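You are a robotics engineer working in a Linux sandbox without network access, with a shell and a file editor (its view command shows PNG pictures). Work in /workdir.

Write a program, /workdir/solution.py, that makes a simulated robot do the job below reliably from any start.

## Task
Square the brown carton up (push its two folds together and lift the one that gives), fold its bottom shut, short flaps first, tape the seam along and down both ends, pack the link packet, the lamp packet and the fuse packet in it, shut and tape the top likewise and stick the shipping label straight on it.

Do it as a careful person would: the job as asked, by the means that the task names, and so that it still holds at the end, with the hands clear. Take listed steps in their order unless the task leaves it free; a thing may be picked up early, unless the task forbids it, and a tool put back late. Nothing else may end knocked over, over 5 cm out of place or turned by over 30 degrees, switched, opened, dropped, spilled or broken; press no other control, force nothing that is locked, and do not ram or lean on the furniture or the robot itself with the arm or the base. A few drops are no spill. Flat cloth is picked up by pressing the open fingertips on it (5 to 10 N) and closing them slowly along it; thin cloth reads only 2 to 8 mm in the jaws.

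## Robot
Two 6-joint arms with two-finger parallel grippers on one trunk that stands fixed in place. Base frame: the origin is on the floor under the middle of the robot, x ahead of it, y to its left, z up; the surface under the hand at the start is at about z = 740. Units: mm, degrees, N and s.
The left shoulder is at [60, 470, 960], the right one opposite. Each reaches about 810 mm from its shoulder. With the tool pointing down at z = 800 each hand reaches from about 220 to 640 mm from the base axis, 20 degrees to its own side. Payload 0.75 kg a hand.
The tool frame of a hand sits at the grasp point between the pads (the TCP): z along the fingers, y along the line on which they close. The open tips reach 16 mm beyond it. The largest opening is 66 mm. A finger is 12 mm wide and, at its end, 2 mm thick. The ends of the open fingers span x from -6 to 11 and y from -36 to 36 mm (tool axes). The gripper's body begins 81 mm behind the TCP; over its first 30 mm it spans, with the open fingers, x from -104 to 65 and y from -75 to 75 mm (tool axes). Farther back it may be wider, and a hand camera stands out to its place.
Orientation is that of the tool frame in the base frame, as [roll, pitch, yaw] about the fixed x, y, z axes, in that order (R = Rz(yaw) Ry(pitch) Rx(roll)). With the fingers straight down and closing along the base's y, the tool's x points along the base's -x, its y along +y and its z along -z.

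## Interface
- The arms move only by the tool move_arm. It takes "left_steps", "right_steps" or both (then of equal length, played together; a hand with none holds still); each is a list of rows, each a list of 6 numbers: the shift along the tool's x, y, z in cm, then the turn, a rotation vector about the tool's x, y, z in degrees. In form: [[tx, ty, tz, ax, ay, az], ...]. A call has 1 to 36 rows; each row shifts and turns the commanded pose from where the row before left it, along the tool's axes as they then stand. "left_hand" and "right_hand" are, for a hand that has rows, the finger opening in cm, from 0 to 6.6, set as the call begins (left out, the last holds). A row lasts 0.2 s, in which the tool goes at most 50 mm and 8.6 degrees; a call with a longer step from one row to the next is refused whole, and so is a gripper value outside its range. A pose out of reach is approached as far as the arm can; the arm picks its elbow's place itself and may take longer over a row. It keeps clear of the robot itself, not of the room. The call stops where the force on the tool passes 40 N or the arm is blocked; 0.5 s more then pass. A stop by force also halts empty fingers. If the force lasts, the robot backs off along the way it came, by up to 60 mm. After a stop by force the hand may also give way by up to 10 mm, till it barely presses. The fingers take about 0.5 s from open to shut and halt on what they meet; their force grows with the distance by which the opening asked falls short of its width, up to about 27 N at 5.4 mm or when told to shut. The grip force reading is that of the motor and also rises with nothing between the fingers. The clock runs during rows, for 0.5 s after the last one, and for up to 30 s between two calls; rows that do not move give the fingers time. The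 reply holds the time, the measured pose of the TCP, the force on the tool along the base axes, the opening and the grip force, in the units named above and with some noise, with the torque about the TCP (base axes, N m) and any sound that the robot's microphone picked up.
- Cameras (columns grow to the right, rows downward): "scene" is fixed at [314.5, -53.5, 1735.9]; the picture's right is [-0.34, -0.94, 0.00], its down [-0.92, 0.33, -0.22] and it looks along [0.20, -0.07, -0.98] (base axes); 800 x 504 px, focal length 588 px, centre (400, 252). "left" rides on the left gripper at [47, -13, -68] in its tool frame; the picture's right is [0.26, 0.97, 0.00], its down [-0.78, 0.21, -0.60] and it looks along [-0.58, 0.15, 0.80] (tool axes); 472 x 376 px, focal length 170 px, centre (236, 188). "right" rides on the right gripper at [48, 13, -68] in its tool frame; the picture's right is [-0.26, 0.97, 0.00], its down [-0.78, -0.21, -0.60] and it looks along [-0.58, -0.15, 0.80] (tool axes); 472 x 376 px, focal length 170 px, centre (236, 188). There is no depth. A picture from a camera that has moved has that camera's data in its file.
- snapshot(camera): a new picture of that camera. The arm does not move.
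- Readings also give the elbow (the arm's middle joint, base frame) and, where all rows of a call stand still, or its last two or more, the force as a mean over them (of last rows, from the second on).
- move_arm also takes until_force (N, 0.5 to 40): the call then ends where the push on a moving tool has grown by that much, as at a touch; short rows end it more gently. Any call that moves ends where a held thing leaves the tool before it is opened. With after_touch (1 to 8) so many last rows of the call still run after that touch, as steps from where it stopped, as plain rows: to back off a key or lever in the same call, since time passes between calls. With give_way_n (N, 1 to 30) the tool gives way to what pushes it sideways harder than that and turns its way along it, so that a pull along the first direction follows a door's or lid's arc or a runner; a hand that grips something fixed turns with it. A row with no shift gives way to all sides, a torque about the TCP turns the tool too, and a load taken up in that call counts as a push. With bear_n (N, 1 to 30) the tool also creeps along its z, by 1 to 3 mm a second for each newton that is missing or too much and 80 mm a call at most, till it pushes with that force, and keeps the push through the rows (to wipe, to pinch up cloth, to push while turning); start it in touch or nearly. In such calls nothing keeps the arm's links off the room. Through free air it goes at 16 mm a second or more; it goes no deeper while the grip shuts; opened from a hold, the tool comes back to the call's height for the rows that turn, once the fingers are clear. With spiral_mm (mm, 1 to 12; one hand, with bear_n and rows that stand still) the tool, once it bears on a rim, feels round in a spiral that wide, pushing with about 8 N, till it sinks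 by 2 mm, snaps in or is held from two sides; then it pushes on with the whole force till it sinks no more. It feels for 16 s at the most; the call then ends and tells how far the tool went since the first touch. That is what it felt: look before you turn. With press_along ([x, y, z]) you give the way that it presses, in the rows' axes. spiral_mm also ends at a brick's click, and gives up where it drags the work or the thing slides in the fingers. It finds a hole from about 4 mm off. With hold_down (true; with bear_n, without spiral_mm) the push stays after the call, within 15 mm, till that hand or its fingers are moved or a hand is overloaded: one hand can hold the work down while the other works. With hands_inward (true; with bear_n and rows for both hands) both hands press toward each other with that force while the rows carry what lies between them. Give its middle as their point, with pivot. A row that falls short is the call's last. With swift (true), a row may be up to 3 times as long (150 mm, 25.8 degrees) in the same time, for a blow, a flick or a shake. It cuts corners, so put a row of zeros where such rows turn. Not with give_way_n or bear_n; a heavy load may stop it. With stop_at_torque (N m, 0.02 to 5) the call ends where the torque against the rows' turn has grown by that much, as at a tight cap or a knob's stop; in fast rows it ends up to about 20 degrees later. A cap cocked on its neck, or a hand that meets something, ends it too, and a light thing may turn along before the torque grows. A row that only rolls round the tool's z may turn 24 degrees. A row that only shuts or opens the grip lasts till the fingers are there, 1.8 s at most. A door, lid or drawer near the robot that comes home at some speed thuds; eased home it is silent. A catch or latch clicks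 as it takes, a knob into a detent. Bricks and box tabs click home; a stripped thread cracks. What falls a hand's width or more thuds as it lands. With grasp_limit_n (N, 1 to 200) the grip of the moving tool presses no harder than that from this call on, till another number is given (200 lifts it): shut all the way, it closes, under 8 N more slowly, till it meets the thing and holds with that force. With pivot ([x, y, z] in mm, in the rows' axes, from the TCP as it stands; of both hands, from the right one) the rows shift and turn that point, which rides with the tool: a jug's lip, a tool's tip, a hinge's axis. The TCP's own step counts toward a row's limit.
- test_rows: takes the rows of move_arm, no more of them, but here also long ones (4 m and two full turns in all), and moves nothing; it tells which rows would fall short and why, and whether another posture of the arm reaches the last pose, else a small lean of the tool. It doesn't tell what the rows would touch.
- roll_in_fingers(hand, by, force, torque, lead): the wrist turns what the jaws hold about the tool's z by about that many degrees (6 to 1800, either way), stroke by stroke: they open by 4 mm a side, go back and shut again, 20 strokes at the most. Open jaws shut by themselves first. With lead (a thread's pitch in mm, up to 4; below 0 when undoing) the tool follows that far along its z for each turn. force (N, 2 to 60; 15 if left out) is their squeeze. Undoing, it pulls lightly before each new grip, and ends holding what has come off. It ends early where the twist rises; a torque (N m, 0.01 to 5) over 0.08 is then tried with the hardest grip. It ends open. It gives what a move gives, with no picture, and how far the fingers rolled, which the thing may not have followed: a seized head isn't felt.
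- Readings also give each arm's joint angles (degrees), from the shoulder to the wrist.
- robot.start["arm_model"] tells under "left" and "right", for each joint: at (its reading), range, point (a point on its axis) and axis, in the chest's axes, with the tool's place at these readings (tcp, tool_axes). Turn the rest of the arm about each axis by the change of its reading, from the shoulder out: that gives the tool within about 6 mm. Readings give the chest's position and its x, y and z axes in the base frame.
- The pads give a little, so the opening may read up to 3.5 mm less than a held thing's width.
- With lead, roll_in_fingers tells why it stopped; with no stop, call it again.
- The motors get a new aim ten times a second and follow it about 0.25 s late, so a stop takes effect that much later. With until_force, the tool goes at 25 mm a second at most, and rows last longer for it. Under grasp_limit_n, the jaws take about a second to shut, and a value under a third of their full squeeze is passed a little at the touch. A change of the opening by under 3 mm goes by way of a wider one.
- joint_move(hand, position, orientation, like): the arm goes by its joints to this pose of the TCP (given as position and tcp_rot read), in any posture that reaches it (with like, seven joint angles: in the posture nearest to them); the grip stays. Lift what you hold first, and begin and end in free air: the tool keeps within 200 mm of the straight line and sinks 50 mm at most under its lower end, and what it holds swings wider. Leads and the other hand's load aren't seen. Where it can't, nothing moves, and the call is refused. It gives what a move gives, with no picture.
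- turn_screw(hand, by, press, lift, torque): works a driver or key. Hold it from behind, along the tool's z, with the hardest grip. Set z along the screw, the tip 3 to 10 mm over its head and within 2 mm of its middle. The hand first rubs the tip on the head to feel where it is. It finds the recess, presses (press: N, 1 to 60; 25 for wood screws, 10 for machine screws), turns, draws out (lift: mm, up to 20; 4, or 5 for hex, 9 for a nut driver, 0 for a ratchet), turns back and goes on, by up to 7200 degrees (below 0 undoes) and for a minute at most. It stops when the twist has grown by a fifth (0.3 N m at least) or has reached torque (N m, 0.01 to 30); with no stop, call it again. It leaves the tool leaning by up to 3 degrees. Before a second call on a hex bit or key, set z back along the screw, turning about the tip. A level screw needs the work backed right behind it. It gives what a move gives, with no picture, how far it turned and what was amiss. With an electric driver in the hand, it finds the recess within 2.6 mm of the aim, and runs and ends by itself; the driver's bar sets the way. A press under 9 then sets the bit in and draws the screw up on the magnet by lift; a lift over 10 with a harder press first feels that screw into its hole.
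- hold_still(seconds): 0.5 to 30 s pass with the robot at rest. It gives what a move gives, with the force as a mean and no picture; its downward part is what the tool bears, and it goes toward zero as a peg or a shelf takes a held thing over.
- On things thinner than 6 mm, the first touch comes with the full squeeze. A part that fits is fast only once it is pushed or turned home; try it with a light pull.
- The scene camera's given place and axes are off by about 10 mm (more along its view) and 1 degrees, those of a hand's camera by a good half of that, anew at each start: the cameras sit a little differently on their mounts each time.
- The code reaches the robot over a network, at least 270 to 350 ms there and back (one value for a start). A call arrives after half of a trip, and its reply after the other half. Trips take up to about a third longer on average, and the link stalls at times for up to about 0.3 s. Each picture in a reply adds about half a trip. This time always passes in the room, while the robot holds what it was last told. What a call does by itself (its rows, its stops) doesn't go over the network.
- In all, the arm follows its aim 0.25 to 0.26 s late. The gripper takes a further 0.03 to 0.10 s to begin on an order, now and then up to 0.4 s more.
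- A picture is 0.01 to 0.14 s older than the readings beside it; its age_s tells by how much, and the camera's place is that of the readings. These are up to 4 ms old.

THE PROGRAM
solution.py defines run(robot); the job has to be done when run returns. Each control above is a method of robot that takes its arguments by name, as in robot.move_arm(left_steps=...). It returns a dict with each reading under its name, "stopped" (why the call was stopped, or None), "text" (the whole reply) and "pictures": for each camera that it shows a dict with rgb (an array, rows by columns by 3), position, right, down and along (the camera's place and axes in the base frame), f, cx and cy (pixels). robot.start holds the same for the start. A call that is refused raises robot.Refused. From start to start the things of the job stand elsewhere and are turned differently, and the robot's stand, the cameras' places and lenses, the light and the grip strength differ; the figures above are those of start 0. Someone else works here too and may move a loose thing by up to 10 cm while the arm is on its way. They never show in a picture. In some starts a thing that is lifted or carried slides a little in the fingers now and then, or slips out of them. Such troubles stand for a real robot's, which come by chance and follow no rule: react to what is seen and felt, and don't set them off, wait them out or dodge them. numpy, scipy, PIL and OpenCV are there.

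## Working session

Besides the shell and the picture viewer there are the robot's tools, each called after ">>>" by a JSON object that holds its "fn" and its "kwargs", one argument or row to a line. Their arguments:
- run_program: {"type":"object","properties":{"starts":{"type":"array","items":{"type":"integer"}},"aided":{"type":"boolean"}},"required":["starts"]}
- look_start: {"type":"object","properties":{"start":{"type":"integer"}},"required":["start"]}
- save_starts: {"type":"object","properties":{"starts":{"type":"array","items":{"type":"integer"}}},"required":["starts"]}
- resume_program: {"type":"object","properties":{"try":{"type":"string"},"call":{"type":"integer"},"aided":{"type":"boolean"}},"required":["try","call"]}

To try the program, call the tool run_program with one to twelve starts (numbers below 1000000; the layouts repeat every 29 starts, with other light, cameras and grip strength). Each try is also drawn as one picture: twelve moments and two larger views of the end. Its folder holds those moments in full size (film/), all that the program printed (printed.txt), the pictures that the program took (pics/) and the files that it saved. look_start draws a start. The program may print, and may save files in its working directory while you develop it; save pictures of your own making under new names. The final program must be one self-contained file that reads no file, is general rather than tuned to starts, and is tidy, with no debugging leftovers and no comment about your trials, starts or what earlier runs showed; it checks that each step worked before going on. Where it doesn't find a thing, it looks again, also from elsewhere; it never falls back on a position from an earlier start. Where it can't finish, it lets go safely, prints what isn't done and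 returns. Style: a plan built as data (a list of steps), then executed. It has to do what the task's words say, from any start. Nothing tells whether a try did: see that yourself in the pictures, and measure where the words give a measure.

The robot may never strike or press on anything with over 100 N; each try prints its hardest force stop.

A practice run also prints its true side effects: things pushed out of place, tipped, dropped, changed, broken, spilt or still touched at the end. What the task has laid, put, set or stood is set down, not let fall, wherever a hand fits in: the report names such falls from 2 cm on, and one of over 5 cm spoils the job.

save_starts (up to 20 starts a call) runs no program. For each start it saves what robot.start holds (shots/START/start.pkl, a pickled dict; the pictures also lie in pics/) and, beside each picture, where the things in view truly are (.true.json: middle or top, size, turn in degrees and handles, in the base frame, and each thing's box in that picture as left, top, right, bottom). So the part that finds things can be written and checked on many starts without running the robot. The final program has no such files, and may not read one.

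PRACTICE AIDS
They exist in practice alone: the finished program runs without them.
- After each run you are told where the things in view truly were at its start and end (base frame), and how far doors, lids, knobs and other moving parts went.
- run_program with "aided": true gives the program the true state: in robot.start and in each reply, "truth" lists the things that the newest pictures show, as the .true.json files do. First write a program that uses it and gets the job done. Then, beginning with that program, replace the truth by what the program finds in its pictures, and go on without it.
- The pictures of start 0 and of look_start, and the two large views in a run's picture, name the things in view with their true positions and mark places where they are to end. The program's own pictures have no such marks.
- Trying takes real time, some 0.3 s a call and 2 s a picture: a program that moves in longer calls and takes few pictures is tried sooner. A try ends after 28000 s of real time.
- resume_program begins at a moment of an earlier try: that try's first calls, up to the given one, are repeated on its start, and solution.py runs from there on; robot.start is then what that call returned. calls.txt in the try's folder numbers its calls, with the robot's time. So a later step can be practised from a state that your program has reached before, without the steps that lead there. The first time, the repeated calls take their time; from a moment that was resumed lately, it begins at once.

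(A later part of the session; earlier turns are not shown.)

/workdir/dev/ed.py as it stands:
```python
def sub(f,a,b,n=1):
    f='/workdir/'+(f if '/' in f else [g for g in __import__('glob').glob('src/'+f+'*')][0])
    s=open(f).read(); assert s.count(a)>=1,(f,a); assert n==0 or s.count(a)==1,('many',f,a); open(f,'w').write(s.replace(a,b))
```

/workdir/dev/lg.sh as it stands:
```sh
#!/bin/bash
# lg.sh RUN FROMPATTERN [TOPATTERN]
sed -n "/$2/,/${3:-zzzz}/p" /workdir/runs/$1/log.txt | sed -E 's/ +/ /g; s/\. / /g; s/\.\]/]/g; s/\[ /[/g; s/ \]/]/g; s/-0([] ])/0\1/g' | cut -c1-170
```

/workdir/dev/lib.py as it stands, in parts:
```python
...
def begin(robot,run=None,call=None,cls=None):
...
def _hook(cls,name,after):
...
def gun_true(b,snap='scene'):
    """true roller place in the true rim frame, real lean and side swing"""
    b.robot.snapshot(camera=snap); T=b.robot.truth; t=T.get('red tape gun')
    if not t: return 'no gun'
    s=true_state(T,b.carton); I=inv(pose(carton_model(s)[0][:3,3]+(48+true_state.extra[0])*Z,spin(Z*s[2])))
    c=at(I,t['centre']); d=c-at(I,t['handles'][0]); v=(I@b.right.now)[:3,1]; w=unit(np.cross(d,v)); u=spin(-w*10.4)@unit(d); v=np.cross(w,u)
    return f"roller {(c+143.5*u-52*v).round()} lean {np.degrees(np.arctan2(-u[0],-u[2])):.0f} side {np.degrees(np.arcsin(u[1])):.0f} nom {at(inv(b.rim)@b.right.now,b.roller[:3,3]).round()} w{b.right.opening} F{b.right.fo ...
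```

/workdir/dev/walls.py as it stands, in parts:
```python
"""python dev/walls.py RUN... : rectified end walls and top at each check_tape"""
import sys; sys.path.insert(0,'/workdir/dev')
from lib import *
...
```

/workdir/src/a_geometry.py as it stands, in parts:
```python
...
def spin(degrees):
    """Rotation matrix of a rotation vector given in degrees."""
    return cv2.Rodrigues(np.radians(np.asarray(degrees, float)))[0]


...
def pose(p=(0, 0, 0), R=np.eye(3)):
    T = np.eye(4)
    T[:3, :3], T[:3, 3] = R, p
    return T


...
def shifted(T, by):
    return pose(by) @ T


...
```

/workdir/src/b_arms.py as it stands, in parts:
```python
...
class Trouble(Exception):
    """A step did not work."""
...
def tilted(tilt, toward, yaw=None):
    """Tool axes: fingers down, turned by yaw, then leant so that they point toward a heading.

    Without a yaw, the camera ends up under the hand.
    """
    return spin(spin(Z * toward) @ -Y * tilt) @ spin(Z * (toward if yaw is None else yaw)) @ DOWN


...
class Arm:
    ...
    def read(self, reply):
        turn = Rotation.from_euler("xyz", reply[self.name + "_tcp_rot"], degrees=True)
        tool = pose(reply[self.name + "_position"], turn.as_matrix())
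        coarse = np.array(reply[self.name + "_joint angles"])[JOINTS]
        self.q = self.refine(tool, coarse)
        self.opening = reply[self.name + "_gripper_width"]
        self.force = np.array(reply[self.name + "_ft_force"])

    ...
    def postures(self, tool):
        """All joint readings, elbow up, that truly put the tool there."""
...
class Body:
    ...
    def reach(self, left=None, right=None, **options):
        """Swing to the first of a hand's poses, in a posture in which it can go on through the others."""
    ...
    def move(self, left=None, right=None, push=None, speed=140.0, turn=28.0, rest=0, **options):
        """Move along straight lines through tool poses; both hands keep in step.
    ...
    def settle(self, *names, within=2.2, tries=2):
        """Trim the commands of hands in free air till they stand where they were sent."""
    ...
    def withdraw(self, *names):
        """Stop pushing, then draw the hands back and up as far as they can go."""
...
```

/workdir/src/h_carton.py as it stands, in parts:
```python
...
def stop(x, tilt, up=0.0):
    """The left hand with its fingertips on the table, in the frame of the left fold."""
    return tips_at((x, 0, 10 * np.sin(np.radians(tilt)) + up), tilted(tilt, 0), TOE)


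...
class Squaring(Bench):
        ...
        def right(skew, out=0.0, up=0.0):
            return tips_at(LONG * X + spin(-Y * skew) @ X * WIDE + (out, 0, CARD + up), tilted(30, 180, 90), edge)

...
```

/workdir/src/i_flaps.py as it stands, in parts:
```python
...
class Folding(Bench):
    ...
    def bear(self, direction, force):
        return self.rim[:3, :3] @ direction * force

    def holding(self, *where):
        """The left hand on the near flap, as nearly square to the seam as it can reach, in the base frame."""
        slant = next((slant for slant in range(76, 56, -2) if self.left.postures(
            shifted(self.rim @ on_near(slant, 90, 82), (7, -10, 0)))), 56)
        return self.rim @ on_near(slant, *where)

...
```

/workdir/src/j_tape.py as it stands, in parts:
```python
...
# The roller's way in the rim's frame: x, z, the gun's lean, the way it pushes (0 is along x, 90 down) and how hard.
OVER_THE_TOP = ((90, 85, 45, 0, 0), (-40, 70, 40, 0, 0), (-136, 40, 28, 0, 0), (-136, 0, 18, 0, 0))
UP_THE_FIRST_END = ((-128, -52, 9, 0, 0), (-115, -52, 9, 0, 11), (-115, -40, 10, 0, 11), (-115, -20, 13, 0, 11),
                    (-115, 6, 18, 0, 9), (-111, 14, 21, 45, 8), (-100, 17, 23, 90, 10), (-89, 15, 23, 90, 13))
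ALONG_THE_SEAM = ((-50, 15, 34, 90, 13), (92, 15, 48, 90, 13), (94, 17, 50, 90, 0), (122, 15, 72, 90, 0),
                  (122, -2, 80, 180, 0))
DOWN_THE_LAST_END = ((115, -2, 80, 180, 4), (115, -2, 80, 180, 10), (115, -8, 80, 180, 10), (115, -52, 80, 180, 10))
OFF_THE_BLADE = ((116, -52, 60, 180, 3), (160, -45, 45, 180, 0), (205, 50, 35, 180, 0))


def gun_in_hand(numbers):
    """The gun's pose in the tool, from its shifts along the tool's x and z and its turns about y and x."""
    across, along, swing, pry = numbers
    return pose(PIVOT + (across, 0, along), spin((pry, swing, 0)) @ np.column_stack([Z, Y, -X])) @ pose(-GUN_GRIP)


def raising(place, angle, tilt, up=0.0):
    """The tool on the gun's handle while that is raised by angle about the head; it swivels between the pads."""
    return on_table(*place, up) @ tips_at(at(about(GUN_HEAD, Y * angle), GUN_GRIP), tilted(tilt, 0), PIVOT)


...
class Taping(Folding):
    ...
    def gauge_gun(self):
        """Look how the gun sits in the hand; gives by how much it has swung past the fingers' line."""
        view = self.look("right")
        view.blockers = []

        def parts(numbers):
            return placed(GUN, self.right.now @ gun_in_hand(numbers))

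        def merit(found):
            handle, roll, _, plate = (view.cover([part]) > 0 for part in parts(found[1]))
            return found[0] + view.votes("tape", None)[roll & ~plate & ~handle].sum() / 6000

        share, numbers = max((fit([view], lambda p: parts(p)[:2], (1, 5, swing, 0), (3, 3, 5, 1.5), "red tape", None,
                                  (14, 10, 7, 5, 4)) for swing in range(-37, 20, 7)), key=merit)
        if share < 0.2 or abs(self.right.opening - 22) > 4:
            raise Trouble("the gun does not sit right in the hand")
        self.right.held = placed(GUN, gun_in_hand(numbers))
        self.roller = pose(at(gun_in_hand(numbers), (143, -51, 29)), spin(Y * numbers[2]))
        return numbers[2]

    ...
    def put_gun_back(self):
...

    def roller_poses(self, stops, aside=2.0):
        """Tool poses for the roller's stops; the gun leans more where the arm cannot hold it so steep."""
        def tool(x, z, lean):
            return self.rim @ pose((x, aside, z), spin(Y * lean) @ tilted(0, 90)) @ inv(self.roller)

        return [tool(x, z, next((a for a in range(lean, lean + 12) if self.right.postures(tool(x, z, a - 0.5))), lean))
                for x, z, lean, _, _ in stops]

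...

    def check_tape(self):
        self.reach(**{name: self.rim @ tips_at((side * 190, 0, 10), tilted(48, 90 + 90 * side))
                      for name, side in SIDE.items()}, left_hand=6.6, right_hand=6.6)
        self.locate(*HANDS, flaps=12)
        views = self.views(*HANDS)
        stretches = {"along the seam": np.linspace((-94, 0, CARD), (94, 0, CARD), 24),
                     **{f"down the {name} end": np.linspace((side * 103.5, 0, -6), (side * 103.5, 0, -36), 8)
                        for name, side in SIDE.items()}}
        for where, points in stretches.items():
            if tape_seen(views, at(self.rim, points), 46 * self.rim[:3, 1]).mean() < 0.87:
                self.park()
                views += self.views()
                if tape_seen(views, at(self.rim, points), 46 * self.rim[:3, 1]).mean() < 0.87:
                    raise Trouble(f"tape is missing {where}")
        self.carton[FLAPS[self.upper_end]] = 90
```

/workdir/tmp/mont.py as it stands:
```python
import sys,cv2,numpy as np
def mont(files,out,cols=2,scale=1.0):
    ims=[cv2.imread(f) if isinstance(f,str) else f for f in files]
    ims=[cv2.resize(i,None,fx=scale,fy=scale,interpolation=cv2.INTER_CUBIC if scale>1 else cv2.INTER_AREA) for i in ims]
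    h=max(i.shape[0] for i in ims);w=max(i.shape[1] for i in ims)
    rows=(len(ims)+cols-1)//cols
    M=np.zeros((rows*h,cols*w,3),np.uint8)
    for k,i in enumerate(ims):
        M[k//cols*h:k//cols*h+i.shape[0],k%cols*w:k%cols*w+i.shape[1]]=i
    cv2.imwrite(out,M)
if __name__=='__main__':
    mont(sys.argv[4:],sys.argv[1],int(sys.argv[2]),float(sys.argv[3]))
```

```bash
cd /workdir; cat runs/050_start9/log.txt | cut -c1-170
```

```text
[195] gun _gun:190 roller [ 13.7 -36.8 245.9] swing 2.8 w21.8 err [ 0.8 -2.6  2.3] true swing  2.6 
first -104 roller [-114   10  -53] lean 14 side 0 nom [-85   9 -55] w22.9 F[ 8 13  0] c[ 360 -182  -92]
  [198] heard: rip
first -97 roller [-115    7  -50] lean 14 side 0 nom [-84   7 -53] w22.9 F[ 9 19  2] c[ 360 -184  -92]
  [200] heard: rip, rip
roller [-115    6  -19] lean 16 side 0 nom [-83   6 -23] w22.9 F[ -7   0 -12] c[ 360 -184  -92]
  [202] heard: rip
roller [-109   11    3] lean 17 side 1 nom [-79  10  -2] w22.9 F[ 6 11  4] c[ 360 -184  -92]
  [204] heard: rip, snap
roller [-141   -1  -21] lean 13 side 0 nom [-135   -0  -22] w21.8 F[-4 -4 -6] c[ 360 -184  -91]
[208] gun _gun:190 roller [ 15.3 -37.2 243.9] swing 3.4 w21.8 err [ 2.5 -0.7 -2.6] true swing  2.8 
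roller [123   2 -13] lean 80 side 1 nom [125   0 -14] w21.8 F[ 5 -6 -7] c[ 360 -184  -92]
last 3 roller [113   0 -18] lean 78 side 1 nom [115  -1 -14] w21.8 F[ 3 -7 -6] c[ 360 -184  -92]
last 4 roller [114  -1 -25] lean 77 side 0 nom [114  -0 -16] w22.1 F[-0 -3 -3] c[ 360 -184  -92]
last 5 roller [114   2 -28] lean 77 side 1 nom [112  -2 -17] w22.2 F[-2 -4 -2] c[ 360 -184  -92]
last 6 roller [114   1 -33] lean 76 side 1 nom [111  -2 -18] w22.3 F[-0 -4 -1] c[ 360 -184  -92]
last 7 roller [114   1 -37] lean 75 side 1 nom [110  -3 -20] w22.5 F[-0 -3 -2] c[ 360 -183  -91]
last 8 roller [114   1 -41] lean 75 side 1 nom [108  -3 -21] w22.6 F[-1 -3 -1] c[ 360 -184  -91]
  [225] heard: rip
last 9 roller [115  -1 -45] lean 74 side 0 nom [108  -5 -23] w22.6 F[-3 -2 -2] c[ 360 -184  -91]
roller [115   3 -70] lean 74 side 1 nom [107  -3 -47] w22.6 F[-1 -5 -1] c[ 360 -183  -91]
  [229] heard: snap
```

```bash
cd /workdir; ls runs/050_start9 runs/050_start9/film; python - <<'E'
import cv2,glob
a=cv2.imread('runs/050_start9/m.png')[:,:380]
f=cv2.imread('runs/050_start9/film.png'); print(f.shape)
import numpy as np
g=f[-f.shape[0]*2//5:]; g=cv2.resize(g,None,fx=304/g.shape[0],fy=304/g.shape[0],interpolation=cv2.INTER_AREA)
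cv2.imwrite('tmp/m.png',np.hstack([a,g[:304]]))
E
for s in 0 6 8 9; do grep -h -E "roll:|lay_tape" runs/047_start$s/trace.txt | head -18 | sed -E 's/ +/ /g' | awk '/rip|snap/' | cut -c1-220; echo; done
```

```text
runs/050_start9:
calls.txt
film
film.png
joints.txt
log.txt
m.png
pics
printed.txt
solution.py
states.pkl
trace.txt
v195_right.pkl
v208_right.pkl
v230_right.pkl

runs/050_start9/film:
00_368s.png
01_373s.png
02_379s.png
03_382s.png
04_384s.png
05_402s.png
06_403s.png
07_407s.png
08_409s.png
09_411s.png
10_415s.png
11_420s.png
(1000, 1280, 3)
[255] lay_tape:116 l [ 401 -174 922] e[ 2 -1 8] F[-4 6 2] w0 rip

[219] roll:100 l [ 365 -156 914] e[ 6 5 -0] F[-1 -3 15] w0 r [ 358 -106 911] e[ -1 -7 -11] F[8 8 6] w22 rip
[228] roll:100 l [ 295 -156 912] e[-7 -1 -2] F[-1 -3 10] w0 r [ 330 -396 953] e[-3 -4 -4] F[-5 4 -9] w23 snap

[253] roll:100 l [ 394 -172 914] e[ 5 3 -0] F[-2 -3 15] w0 r [ 382 -116 914] e[-3 -4 -9] F[7 7 5] w22 rip, rip
[260] roll:100 l [ 331 -169 912] e[-0 3 -2] F[-0 -1 8] w0 r [ 373 -320 903] e[-6 3 -3] F[-1 0 -2] w22 rip
[262] roll:100 l [ 324 -171 912] e[-7 0 -2] F[-3 10 9] w0 r [ 373 -409 955] e[-4 -3 -3] F[-5 2 -8] w22 snap

[196] roll:100 l [ 371 -156 913] e[ 6 3 -1] F[-0 -1 14] w0 r [362 -99 914] e[-0 -4 -8] F[7 6 5] w22 rip
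[203] roll:100 l [ 307 -153 912] e[-1 2 -2] F[1 1 8] w0 r [ 359 -307 905] e[ 3 -1 -0] F[ 0 0 -2] w22 rip
[204] roll:100 l [ 302 -156 912] e[-6 -1 -2] F[ 2 -8 11] w0 r [ 356 -291 859] e[-0 8 4] F[ 1 -5 -3] w22 rip
[205] roll:100 l [ 302 -155 912] e[-6 0 -2] F[ 2 -10 11] w0 r [ 354 -390 957] e[ 0 -1 -1] F[-6 3 -8] w22 snap
```

View /workdir/tmp/m.png

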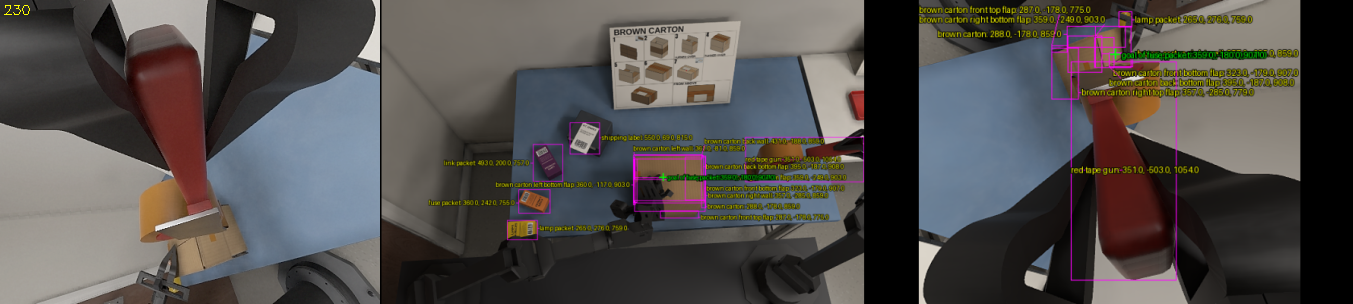

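```bash
cd /workdir
python - <<'E'
import sys; sys.path.insert(0,'dev')
from ed import sub
s=open('src/j_tape.py').read()
a=s.index('OVER_THE_TOP ='); b=s.index('def gun_in_hand')
s=s[:a]+'''OVER_THE_TOP = ((90, 85, 45, 0, 0), (-40, 70, 40, 0, 0), (-136, 40, 28, 0, 0), (-136, 0, 18, 0, 0))
UP_THE_FIRST_END = ((-128, -54, 9, 0, 0), (-114, -54, 5, 0, 10), (-114, -40, 6, 0, 10), (-114, -20, 9, 0, 10),
                    (-114, 2, 13, 0, 10), (-110, 11, 16, 35, 10), (-100, 15, 18, 65, 11), (-74, 14, 20, 90, 12))
ALONG_THE_SEAM = ((-50, 14, 26, 90, 12), (95, 14, 34, 90, 12), (108, 11, 37, 90, 9), (121, 6, 45, 90, 0),
                  (125, -4, 70, 180, 0), (125, -14, 85, 180, 0))
DOWN_THE_LAST_END = ((114, -14, 85, 180, 10), (114, -56, 84, 180, 10))
OFF_THE_BLADE = ((116, -52, 65, 180, 3), (160, -45, 45, 180, 0), (205, 50, 35, 180, 0))


'''+s[b:]
s=s.replace('''def raising(''','''def yielding(lean, way, force):
    """How far the roller yields toward the gun's back under a push, as the handle cants between the pads."""
    off, shift = np.radians(90 + lean - way), 0.0
    for _ in range(3):
        torque = force * (235 * np.sin(off) + (shift - 34) * np.cos(off)) / 1000 - 0.33 * np.sin(np.radians(lean))
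        shift = 34 * np.tanh((torque - np.clip(torque, -0.25, 0.25)) / 1.05)
    return shift


def raising(''')
s=s.replace("self.roller = pose(at(gun_in_hand(numbers), (143, -51, 29)), spin(Y * numbers[2]))","self.roller = pose(at(gun_in_hand(numbers * (1, 1, 1, 0)), (143, -51, 29)), spin(Y * numbers[2]))")
a=s.index('    def roller_poses'); b=s.index('    def check_tape')
s=s[:a]+'''    def roller_poses(self, stops, offset=(0, 0, 0)):
        """Tool poses for the roller's stops; the gun leans more where the arm cannot hold it so steep."""
        def tool(x, z, lean, way, force):
            roller = pose(np.add((x, 0, z), offset), spin(Y * lean) @ tilted(0, 90))
            return self.rim @ roller @ inv(shifted(self.roller, yielding(lean, way, force) * Y))

        def reachable(x, z, lean, *push):
            leans = (a for a in range(lean, lean + 14) if self.right.postures(tool(x, z, a - 0.7, *push)))
            return tool(x, z, next(leans, lean), *push)

        return [reachable(*stop) for stop in stops]

    def roll(self, stops, offset=(0, 0, 0), speed=35.0):
        """Take the roller through its stops while the left hand bears against it; gives how far off it ends."""
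        pushes = np.array([self.bear(spin(Y * way) @ X, force) for *_, way, force in stops])
        self.move(right=self.roller_poses(stops, offset), speed=speed, rest=1,
                  push={"right": pushes, "left": HOLD - pushes * (0.75, 0.75, 0)})
        return (at(self.right.now, self.right.spot) - at(self.right.aimed, self.right.spot)) @ self.rim[:3, :3]

    def press_on(self, stop):
        """Press the roller on an end wall till the tape takes; gives where the wall was felt, as an offset."""
        offset, inward, self.sounds = np.zeros(3), spin(Y * stop[3]) @ X, []
        for _ in range(6):
            miss = self.roll([stop], offset)
            offset[1] = -0.6 * miss[1]
            if "rip" in self.sounds and miss @ inward < 4:
                return offset + inward * max(miss @ inward, -3)
            offset = offset + inward * max(miss @ inward, 3)
            if offset @ inward > 35:
                break
        raise Trouble("the tape does not take")

    def lay_tape(self):
        """Up the left end, along the seam and down the right end; the left hand makes way once the roller is on top."""
        self.reach(right=self.roller_poses(OVER_THE_TOP, 20 * Y)
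                   + self.roller_poses(UP_THE_FIRST_END + ALONG_THE_SEAM + DOWN_THE_LAST_END))
        self.gauge_gun()
        self.move(right=self.roller_poses(OVER_THE_TOP, 20 * Y) + self.roller_poses(UP_THE_FIRST_END[:1]), speed=110)
        self.gauge_gun()
        self.right.spot = self.roller[:3, 3]
        self.roll(UP_THE_FIRST_END[:1])
        self.settle("right")
        offset = self.press_on(UP_THE_FIRST_END[1])
        if self.roll(UP_THE_FIRST_END[2:], offset, 25)[0] < -20:
            raise Trouble("the roller does not get over the edge")
        self.move(push={"left": 0 * Z}, rest=1)
        self.move(left=[self.holding(90, 82, 16), self.holding(90, 20, 14)], speed=70)
        self.settle("left")
        self.move(left=self.holding(90, 20, -3), push={"left": [-4 * Z, HOLD]}, speed=30)
        self.roll(ALONG_THE_SEAM)
        self.roll(DOWN_THE_LAST_END[1:], self.press_on(DOWN_THE_LAST_END[0]), 22)
        self.roll(OFF_THE_BLADE, speed=90)
        self.withdraw("left")

'''+s[b:]
open('src/j_tape.py','w').write(s)
E
cat >> dev/lib.py <<'E'
def _rolled(b,r,stops,*a,**k):
    if b.robot.truth and ROLL_LOG: print(f'[{b.robot.n}] roll',stops[-1],'off',np.round(a[0]) if a else '','miss',r.round(),gun_true(b))
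ROLL_LOG=True
_hook(Taping,'roll',_rolled)
E
cat > solution.py <<'E'
import sys; sys.path.insert(0,'/workdir/dev')
from lib import *
def run(robot):
    b=begin(robot,'047_start9',194); b.gauge_gun(); self=b
    self.roll(UP_THE_FIRST_END[:1])
    offset = self.press_on(UP_THE_FIRST_END[1])
    for s in UP_THE_FIRST_END[2:]: self.roll([s], offset, 25)
    self.move(push={"left": 0 * Z}, rest=1)
    self.move(left=[self.holding(90, 82, 16), self.holding(90, 20, 14)], speed=70)
    self.settle("left")
    self.move(left=self.holding(90, 20, -3), push={"left": [-4 * Z, HOLD]}, speed=30)
    for s in ALONG_THE_SEAM: self.roll([s])
    self.roll(DOWN_THE_LAST_END[1:], self.press_on(DOWN_THE_LAST_END[0]), 22)
    self.roll(OFF_THE_BLADE, speed=90)
    self.withdraw("left")
    b.put_gun_back(); b.check_tape()
E
```

```text
(no output)
```

>>> {"fn": "resume_program", "kwargs": {
  "try": "047_start9",
  "call": 194,
  "aided": true
}}

```text
start 9: the program crashed; ended at 384 s after 15 calls; force stops 0; side effects: ks carton back bottom is still touched; ks gun is still touched; ks carton front bottom is still touched; picture: runs/051_start9/film.png
truly, at the start (base frame, mm): brown carton middle [415.0, -190.0, 742.0], turned -20.0 degrees; link packet middle [493.0, 200.0, 757.0], turned 118.0 degrees; brown carton inside top [400.0, -230.0, 813.0], turned -20.0 degrees; lamp packet middle [379.0, 19.0, 759.0], turned 14.0 degrees; fuse packet middle [360.0, 242.0, 755.0], turned 156.0 degrees; shipping label middle [550.0, 69.0, 815.0], turned -117.0 degrees; brown carton left wall middle [386.0, -180.0, 748.0], turned to 2.0 degrees (shut 90.0, open 0.0); brown carton left bottom flap middle [359.0, -255.0, 748.0], turned to 0.0 degrees (shut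 90.0, open 0.0); brown carton front bottom flap middle [386.0, -269.0, 742.0], turned to 0.0 degrees (shut 90.0, open 0.0); brown carton left top flap middle [414.0, -105.0, 748.0], turned to 0.0 degrees (shut 90.0, open 0.0); brown carton front top flap middle [444.0, -112.0, 742.0], turned to 0.0 degrees (shut 90.0, open 0.0); brown carton back wall middle [546.0, -239.0, 751.0], turned to 178.0 degrees (shut 90.0, open 0.0); brown carton back bottom flap middle [517.0, -318.0, 751.0], turned to 0.0 degrees (shut 90.0, open 0.0); brown carton back top flap middle [575.0, -160.0, 751.0], turned to 0.0 degrees (shut 90.0, open 0.0); label feeder middle [579.0, 54.0, 777.0], turned -117.0 degrees; red tape gun middle [502.0, -490.0, 769.0], turned 5.0 degrees
truly, at the end (base frame, mm): brown carton middle [284.0, -180.0, 859.0], turned -92.0 degrees; link packet middle [493.0, 200.0, 757.0], turned 118.0 degrees; brown carton inside top [356.0, -183.0, 901.0], turned -92.0 degrees; lamp packet middle [265.0, 276.0, 759.0], turned 0.0 degrees; fuse packet middle [360.0, 242.0, 755.0], turned 156.0 degrees; shipping label middle [550.0, 69.0, 815.0], turned -117.0 degrees; brown carton left bottom flap middle [357.0, -120.0, 903.0], turned to 90.0 degrees (shut 90.0, open 0.0); brown carton front bottom flap middle [320.0, -181.0, 907.0], turned to 90.3 degrees (shut 90.0, open 0.0); brown carton back bottom flap middle [392.0, -191.0, 908.0], turned to 89.2 degrees (shut 90.0, open 0.0); brown carton left wall middle [360.0, -84.0, 859.0], turned to 87.2 degrees (shut 90.0, open 0.0); brown carton back wall middle [427.0, -193.0, 859.0], turned to 92.8 degrees (shut 90.0, open 0.0); brown carton right bottom flap middle [355.0, -252.0, 903.0], turned to 90.0 degrees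 (shut 90.0, open 0.0); red tape gun middle [363.0, -56.0, 1001.0], turned 85.0 degrees; brown carton front top flap middle [285.0, -180.0, 775.0], turned to 0.4 degrees (shut 90.0, open 0.0); label feeder middle [579.0, 54.0, 777.0], turned -117.0 degrees; carton leaflet middle [788.0, -243.0, 873.0], turned -90.0 degrees
truly, parts that move: brown carton left wall turns from 90 (shut) to 0 (open) degrees: 2 at the start, 2 to 89.1 on the way, 87.2 at the end; brown carton left bottom flap turns from 90 (shut) to 0 (open) degrees: 0 at the start, 0 to 90 on the way, 90 at the end; brown carton front bottom flap turns from 90 (shut) to 0 (open) degrees: 0 at the start, 0 to 90.3 on the way, 90.3 at the end; brown carton left top flap turns from 90 (shut) to 0 (open) degrees: 0 at the start, 0 to 0.3 on the way, 0.3 at the end; brown carton front top flap turns from 90 (shut) to 0 (open) degrees: 0 at the start, -1.9 to 0.4 on the way, 0.4 at the end; brown carton back wall turns from 90 (shut) to 0 (open) degrees: 178 at the start, 90.9 to 178 on the way, 92.8 at the end; brown carton back bottom flap turns from 90 (shut) to 0 (open) degrees: 0 at the start, 0 to 89.2 on the way, 89.2 at the end; brown carton back top flap turns from 90 (shut) to 0 (open) degrees: 0 at the start, 0 to 0 on the way, 0 at the end
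Traceback (most recent call last):
  File "solution.py", line 6, in run
    offset = self.press_on(UP_THE_FIRST_END[1])
  File "/workdir/src/j_tape.py", line 136, in press_on
    raise Trouble("the tape does not take")
lib.Trouble: the tape does not take
```

```bash
cd /workdir; dev/lg.sh 051_start9 gun; python dev/walls.py 051_start9; python - <<'E'
import cv2
a=cv2.imread('tmp/m.png'); a=a[:,:a.shape[1]//3]; cv2.imwrite('tmp/m.png',cv2.resize(a,None,fx=2.5,fy=2.5,interpolation=cv2.INTER_CUBIC))
E
```

```text
[195] gun _gun:190 roller [13.7 -34 246.3] swing 2.8 w21.8 err [0.8 -2.6 2.3] true swing 2.6 
[196] roll (-128, -54, 9, 0, 0) off miss [0 0 -6] roller [-124 -2 -57] lean 8 side -1 nom [-128 0 -60] w21.8 F[11 14 4] c[359 -183 -92]
[198] roll (-114, -54, 5, 0, 10) off [0 0 0] miss [-1 0 -4] roller [-113 2 -58] lean 12 side 0 nom [-83 0 -61] w23.6 F[7 19 -2] c[359 -185 -92]
[200] roll (-114, -54, 5, 0, 10) off [3 0 0] miss [-2 0 -4] roller [-114 1 -59] lean 12 side 0 nom [-81 0 -61] w23.8 F[9 20 1] c[359 -185 -92]
[202] roll (-114, -54, 5, 0, 10) off [6 0 0] miss [-4 0 -3] roller [-115 1 -58] lean 13 side 0 nom [-79 0 -60] w24.4 F[10 21 3] c[359 -185 -92]
[204] roll (-114, -54, 5, 0, 10) off [9 0 0] miss [-6 1 -3] roller [-116 3 -58] lean 14 side 1 nom [-78 1 -60] w24.4 F[10 23 3] c[358 -185 -92]
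[206] roll (-114, -54, 5, 0, 10) off [12 0 0] miss [-8 0 -3] roller [-115 2 -57] lean 14 side 1 nom [-78 0 -60] w24.6 F[11 23 3] c[357 -186 -92]
[208] roll (-114, -54, 5, 0, 10) off [15 0 0] miss [-10 -1 -3] roller [-114 3 -57] lean 14 side 1 nom [-77 -1 -60] w24.8 F[11 25 3] c[356 -186 -92]
Traceback (most recent call last):
  File "/workdir/dev/walls.py", line 18, in <module>
    mont(rows,'/workdir/tmp/m.png',3)
    ~~~~^^^^^^^^^^^^^^^^^^^^^^^^^^^^^
  File "/workdir/tmp/mont.py", line 5, in mont
    h=max(i.shape[0] for i in ims);w=max(i.shape[1] for i in ims)
ValueError: max() iterable argument is empty
```

View /workdir/tmp/m.png

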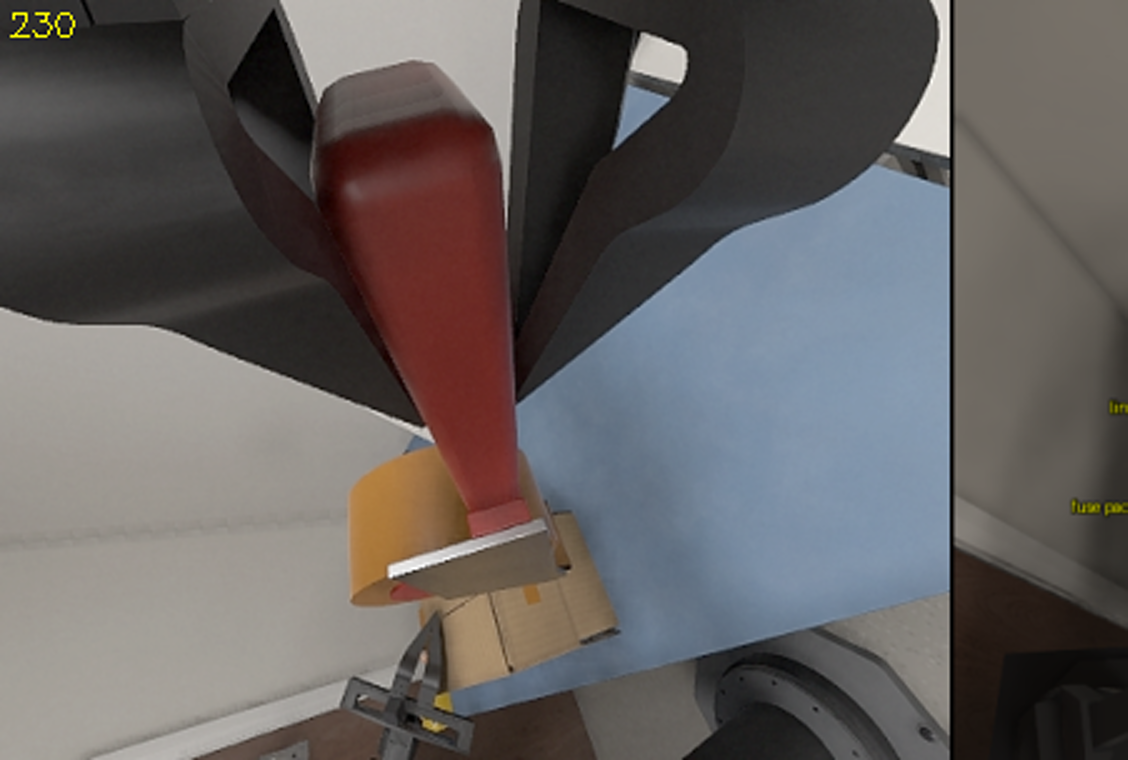

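```bash
cd /workdir; cat > solution.py <<'E'
import sys; sys.path.insert(0,'/workdir/dev')
from lib import *
def run(robot):
    b=begin(robot,'047_start9',194); b.gauge_gun(); self=b
    self.roll(UP_THE_FIRST_END[:1]); offset=np.zeros(3); b.sounds=[]
    for z in (-54,-59,-55,-52,-49,-46,-43):
        self.roll([(-114,z,5,0,10)])
        if b.sounds: break
    for s in UP_THE_FIRST_END[2:]: self.roll([s], offset, 25)
    self.move(push={"left": 0 * Z}, rest=1)
    self.move(left=[self.holding(90, 82, 16), self.holding(90, 20, 14)], speed=70)
    self.settle("left")
    self.move(left=self.holding(90, 20, -3), push={"left": [-4 * Z, HOLD]}, speed=30)
    for s in ALONG_THE_SEAM: self.roll([s])
    for s in DOWN_THE_LAST_END: self.roll([s],speed=22)
    self.roll(OFF_THE_BLADE, speed=90)
    self.withdraw("left")
    b.put_gun_back(); b.check_tape()
E
cat > dev/w1.sh <<'E'
#!/bin/bash
cd /workdir; rm -f tmp/m.png; python dev/walls.py $1 && python -c "
import cv2
a=cv2.imread('tmp/m.png'); a=a[:,:a.shape[1]//3]; cv2.imwrite('tmp/m.png',cv2.resize(a,None,fx=2,fy=2,interpolation=cv2.INTER_CUBIC))"
E
chmod +x dev/w1.sh
```

```text
(no output)
```

>>> {"fn": "resume_program", "kwargs": {
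  "try": "047_start9",
  "call": 194,
  "aided": true
}}

```text
start 9: the program ran to its end; ended at 469 s after 65 calls; force stops 0; side effects: none; picture: runs/052_start9/film.png
truly, at the start (base frame, mm): brown carton middle [415.0, -190.0, 742.0], turned -20.0 degrees; link packet middle [493.0, 200.0, 757.0], turned 118.0 degrees; brown carton inside top [400.0, -230.0, 813.0], turned -20.0 degrees; lamp packet middle [379.0, 19.0, 759.0], turned 14.0 degrees; fuse packet middle [360.0, 242.0, 755.0], turned 156.0 degrees; shipping label middle [550.0, 69.0, 815.0], turned -117.0 degrees; brown carton left wall middle [386.0, -180.0, 748.0], turned to 2.0 degrees (shut 90.0, open 0.0); brown carton left bottom flap middle [359.0, -255.0, 748.0], turned to 0.0 degrees (shut 90.0, open 0.0); brown carton front bottom flap middle [386.0, -269.0, 742.0], turned to 0.0 degrees (shut 90.0, open 0.0); brown carton left top flap middle [414.0, -105.0, 748.0], turned to 0.0 degrees (shut 90.0, open 0.0); brown carton front top flap middle [444.0, -112.0, 742.0], turned to 0.0 degrees (shut 90.0, open 0.0); brown carton back wall middle [546.0, -239.0, 751.0], turned to 178.0 degrees (shut 90.0, open 0.0); brown carton back bottom flap middle [517.0, -318.0, 751.0], turned to 0.0 degrees (shut 90.0, open 0.0); brown carton back top flap middle [575.0, -160.0, 751.0], turned to 0.0 degrees (shut 90.0, open 0.0); label feeder middle [579.0, 54.0, 777.0], turned -117.0 degrees; red tape gun middle [502.0, -490.0, 769.0], turned 5.0 degrees
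truly, at the end (base frame, mm): brown carton middle [287.0, -178.0, 859.0], turned -89.0 degrees; link packet middle [493.0, 200.0, 757.0], turned 118.0 degrees; brown carton inside top [359.0, -177.0, 901.0], turned -89.0 degrees; lamp packet middle [265.0, 276.0, 759.0], turned 0.0 degrees; fuse packet middle [360.0, 242.0, 755.0], turned 156.0 degrees; shipping label middle [550.0, 69.0, 815.0], turned -117.0 degrees; brown carton left wall middle [357.0, -78.0, 859.0], turned to 87.3 degrees (shut 90.0, open 0.0); brown carton right wall middle [361.0, -282.0, 859.0], turned to 87.3 degrees (shut 90.0, open 0.0); brown carton left bottom flap middle [356.0, -114.0, 903.0], turned to 89.7 degrees (shut 90.0, open 0.0); brown carton right bottom flap middle [362.0, -246.0, 903.0], turned to 89.7 degrees (shut 90.0, open 0.0); brown carton left top flap middle [357.0, -78.0, 779.0], turned to 0.3 degrees (shut 90.0, open 0.0); brown carton right top flap middle [361.0, -282.0, 779.0], turned to 0.0 degrees (shut 90.0, open 0.0); brown carton front bottom flap middle [323.0, -177.0, 907.0], turned to 90.0 degrees (shut 90.0, open 0.0); brown carton back bottom flap middle [395.0, -182.0, 907.0], turned to 89.8 degrees (shut 90.0, open 0.0); brown carton back wall middle [431.0, -182.0, 859.0], turned to 92.7 degrees (shut 90.0, open 0.0); brown carton front top flap middle [288.0, -178.0, 775.0], turned to 1.6 degrees (shut 90.0, open 0.0)
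truly, parts that move: brown carton left wall turns from 90 (shut) to 0 (open) degrees: 2 at the start, 2 to 89.1 on the way, 87.3 at the end; brown carton left bottom flap turns from 90 (shut) to 0 (open) degrees: 0 at the start, 0 to 90 on the way, 89.7 at the end; brown carton front bottom flap turns from 90 (shut) to 0 (open) degrees: 0 at the start, 0 to 90.3 on the way, 90 at the end; brown carton left top flap turns from 90 (shut) to 0 (open) degrees: 0 at the start, 0 to 0.3 on the way, 0.3 at the end; brown carton front top flap turns from 90 (shut) to 0 (open) degrees: 0 at the start, -2.8 to 3.4 on the way, 1.6 at the end; brown carton back wall turns from 90 (shut) to 0 (open) degrees: 178 at the start, 90.9 to 178 on the way, 92.7 at the end; brown carton back bottom flap turns from 90 (shut) to 0 (open) degrees: 0 at the start, 0 to 90.3 on the way, 89.8 at the end; brown carton back top flap turns from 90 (shut) to 0 (open) degrees: 0 at the start, 0 to 0 on the way, 0 at the end
```

```bash
cd /workdir; dev/lg.sh 052_start9 gun; dev/w1.sh 052_start9
```

```text
[195] gun _gun:190 roller [13.7 -34 246.3] swing 2.8 w21.8 err [0.8 -2.6 2.3] true swing 2.6 
[196] roll (-128, -54, 9, 0, 0) off miss [0 0 -6] roller [-124 -2 -57] lean 8 side -1 nom [-128 0 -60] w21.8 F[11 14 4] c[359 -183 -92]
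[198] roll (-114, -54, 5, 0, 10) off miss [-1 0 -4] roller [-114 0 -58] lean 12 side 0 nom [-83 0 -61] w23.6 F[9 22 1] c[358 -185 -92]
[200] roll (-114, -59, 5, 0, 10) off miss [0 0 -3] roller [-115 2 -63] lean 12 side 0 nom [-82 0 -64] w23.6 F[9 21 2] c[359 -185 -92]
[202] roll (-114, -55, 5, 0, 10) off miss [-1 0 -6] roller [-115 2 -62] lean 12 side 0 nom [-82 0 -64] w23.6 F[-3 6 -8] c[359 -185 -92]
[204] roll (-114, -52, 5, 0, 10) off miss [-1 0 -1] roller [-114 2 -54] lean 12 side 0 nom [-82 0 -55] w23.7 F[-6 0 -11] c[359 -185 -92]
[206] roll (-114, -49, 5, 0, 10) off miss [0 0 0] roller [-115 2 -50] lean 13 side 0 nom [-82 0 -52] w23.7 F[-7 1 -12] c[359 -185 -92]
 [208] heard: rip
[208] roll (-114, -46, 5, 0, 10) off miss [0 0 -2] roller [-115 2 -48] lean 13 side 0 nom [-82 0 -50] w23.7 F[-6 0 -11] c[359 -185 -92]
[210] roll (-114, -40, 6, 0, 10) off [0 0 0] miss [0 0 -6] roller [-115 2 -47] lean 13 side 0 nom [-82 0 -50] w23.7 F[10 22 0] c[359 -185 -92]
 [212] heard: rip
[212] roll (-114, -20, 9, 0, 10) off [0 0 0] miss [1 0 -5] roller [-114 3 -27] lean 16 side 1 nom [-81 1 -30] w23.8 F[10 20 2] c[359 -185 -92]
 [214] heard: rip
[214] roll (-114, 2, 13, 0, 10) off [0 0 0] miss [3 1 -1] roller [-110 6 3] lean 21 side 1 nom [-80 1 -7] w23.8 F[7 17 4] c[359 -186 -92]
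[216] roll (-110, 11, 16, 35, 10) off [0 0 0] miss [3 1 -3] roller [-108 2 7] lean 23 side 0 nom [-76 1 -1] w23.7 F[8 14 5] c[359 -186 -92]
[218] roll (-100, 15, 18, 65, 11) off [0 0 0] miss [10 6 -2] roller [-92 5 11] lean 24 side 0 nom [-62 6 4] w22.8 F[5 7 10] c[360 -186 -92]
[220] roll (-74, 14, 20, 90, 12) off [0 0 0] miss [1 0 -7] roller [-92 6 12] lean 26 side 1 nom [-64 0 4] w22.6 F[8 7 5] c[359 -186 -92]
 [227] heard: rip
[227] roll (-50, 14, 26, 90, 12) off miss [4 -2 -4] roller [-54 1 12] lean 31 side 0 nom [-29 -2 2] w22.6 F[6 3 6] c[358 -186 -92]
 [229] heard: rip, rip, rip, rip, rip
[229] roll (95, 14, 34, 90, 12) off miss [1 -1 -3] roller [93 6 12] lean 41 side 0 nom [118 -1 -3] w22.6 F[-2 2 4] c[358 -186 -92]
[231] roll (108, 11, 37, 90, 9) off miss [11 -1 -8] roller [151 6 -19] lean 32 side 0 nom [135 -1 -9] w22.3 F[-1 0 -2] c[358 -186 -92]
[233] roll (121, 6, 45, 90, 0) off miss [4 1 1] roller [139 9 -6] lean 41 side 1 nom [125 1 7] w22.3 F[1 0 -2] c[358 -186 -92]
[235] roll (125, -4, 70, 180, 0) off miss [0 1 0] roller [132 9 -20] lean 66 side 1 nom [125 1 -2] w22.3 F[-1 2 -3] c[358 -186 -92]
[237] roll (125, -14, 85, 180, 0) off miss [0 2 -1] roller [126 8 -32] lean 81 side 0 nom [125 2 -12] w22.3 F[-4 4 -3] c[358 -186 -92]
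 [239] heard: rip
[239] roll (114, -14, 85, 180, 10) off miss [-6 -3 1] roller [114 0 -16] lean 80 side 2 nom [106 -3 9] w22.6 F[3 -7 -7] c[357 -181 -89]
 [241] heard: rip
[241] roll (114, -56, 84, 180, 10) off miss [-7 -2 3] roller [114 0 -55] lean 79 side 3 nom [105 -2 -29] w22.6 F[0 -5 -2] c[357 -181 -89]
 [243] heard: snap
[243] roll (205, 50, 35, 180, 0) off miss [0 0 0] roller [232 -6 40] lean 30 side 2 nom [205 0 50] w22.6 F[-4 0 -7] c[358 -180 -89]
[252] find gun[508 -487 6] [0.67]
[256] loc check_tape:163 [358 -182 -89 -90 87] 0.76 err [-1 -2.2 -0.6 0.1 0.1] fl [90 90 90 90] [92 93]
```

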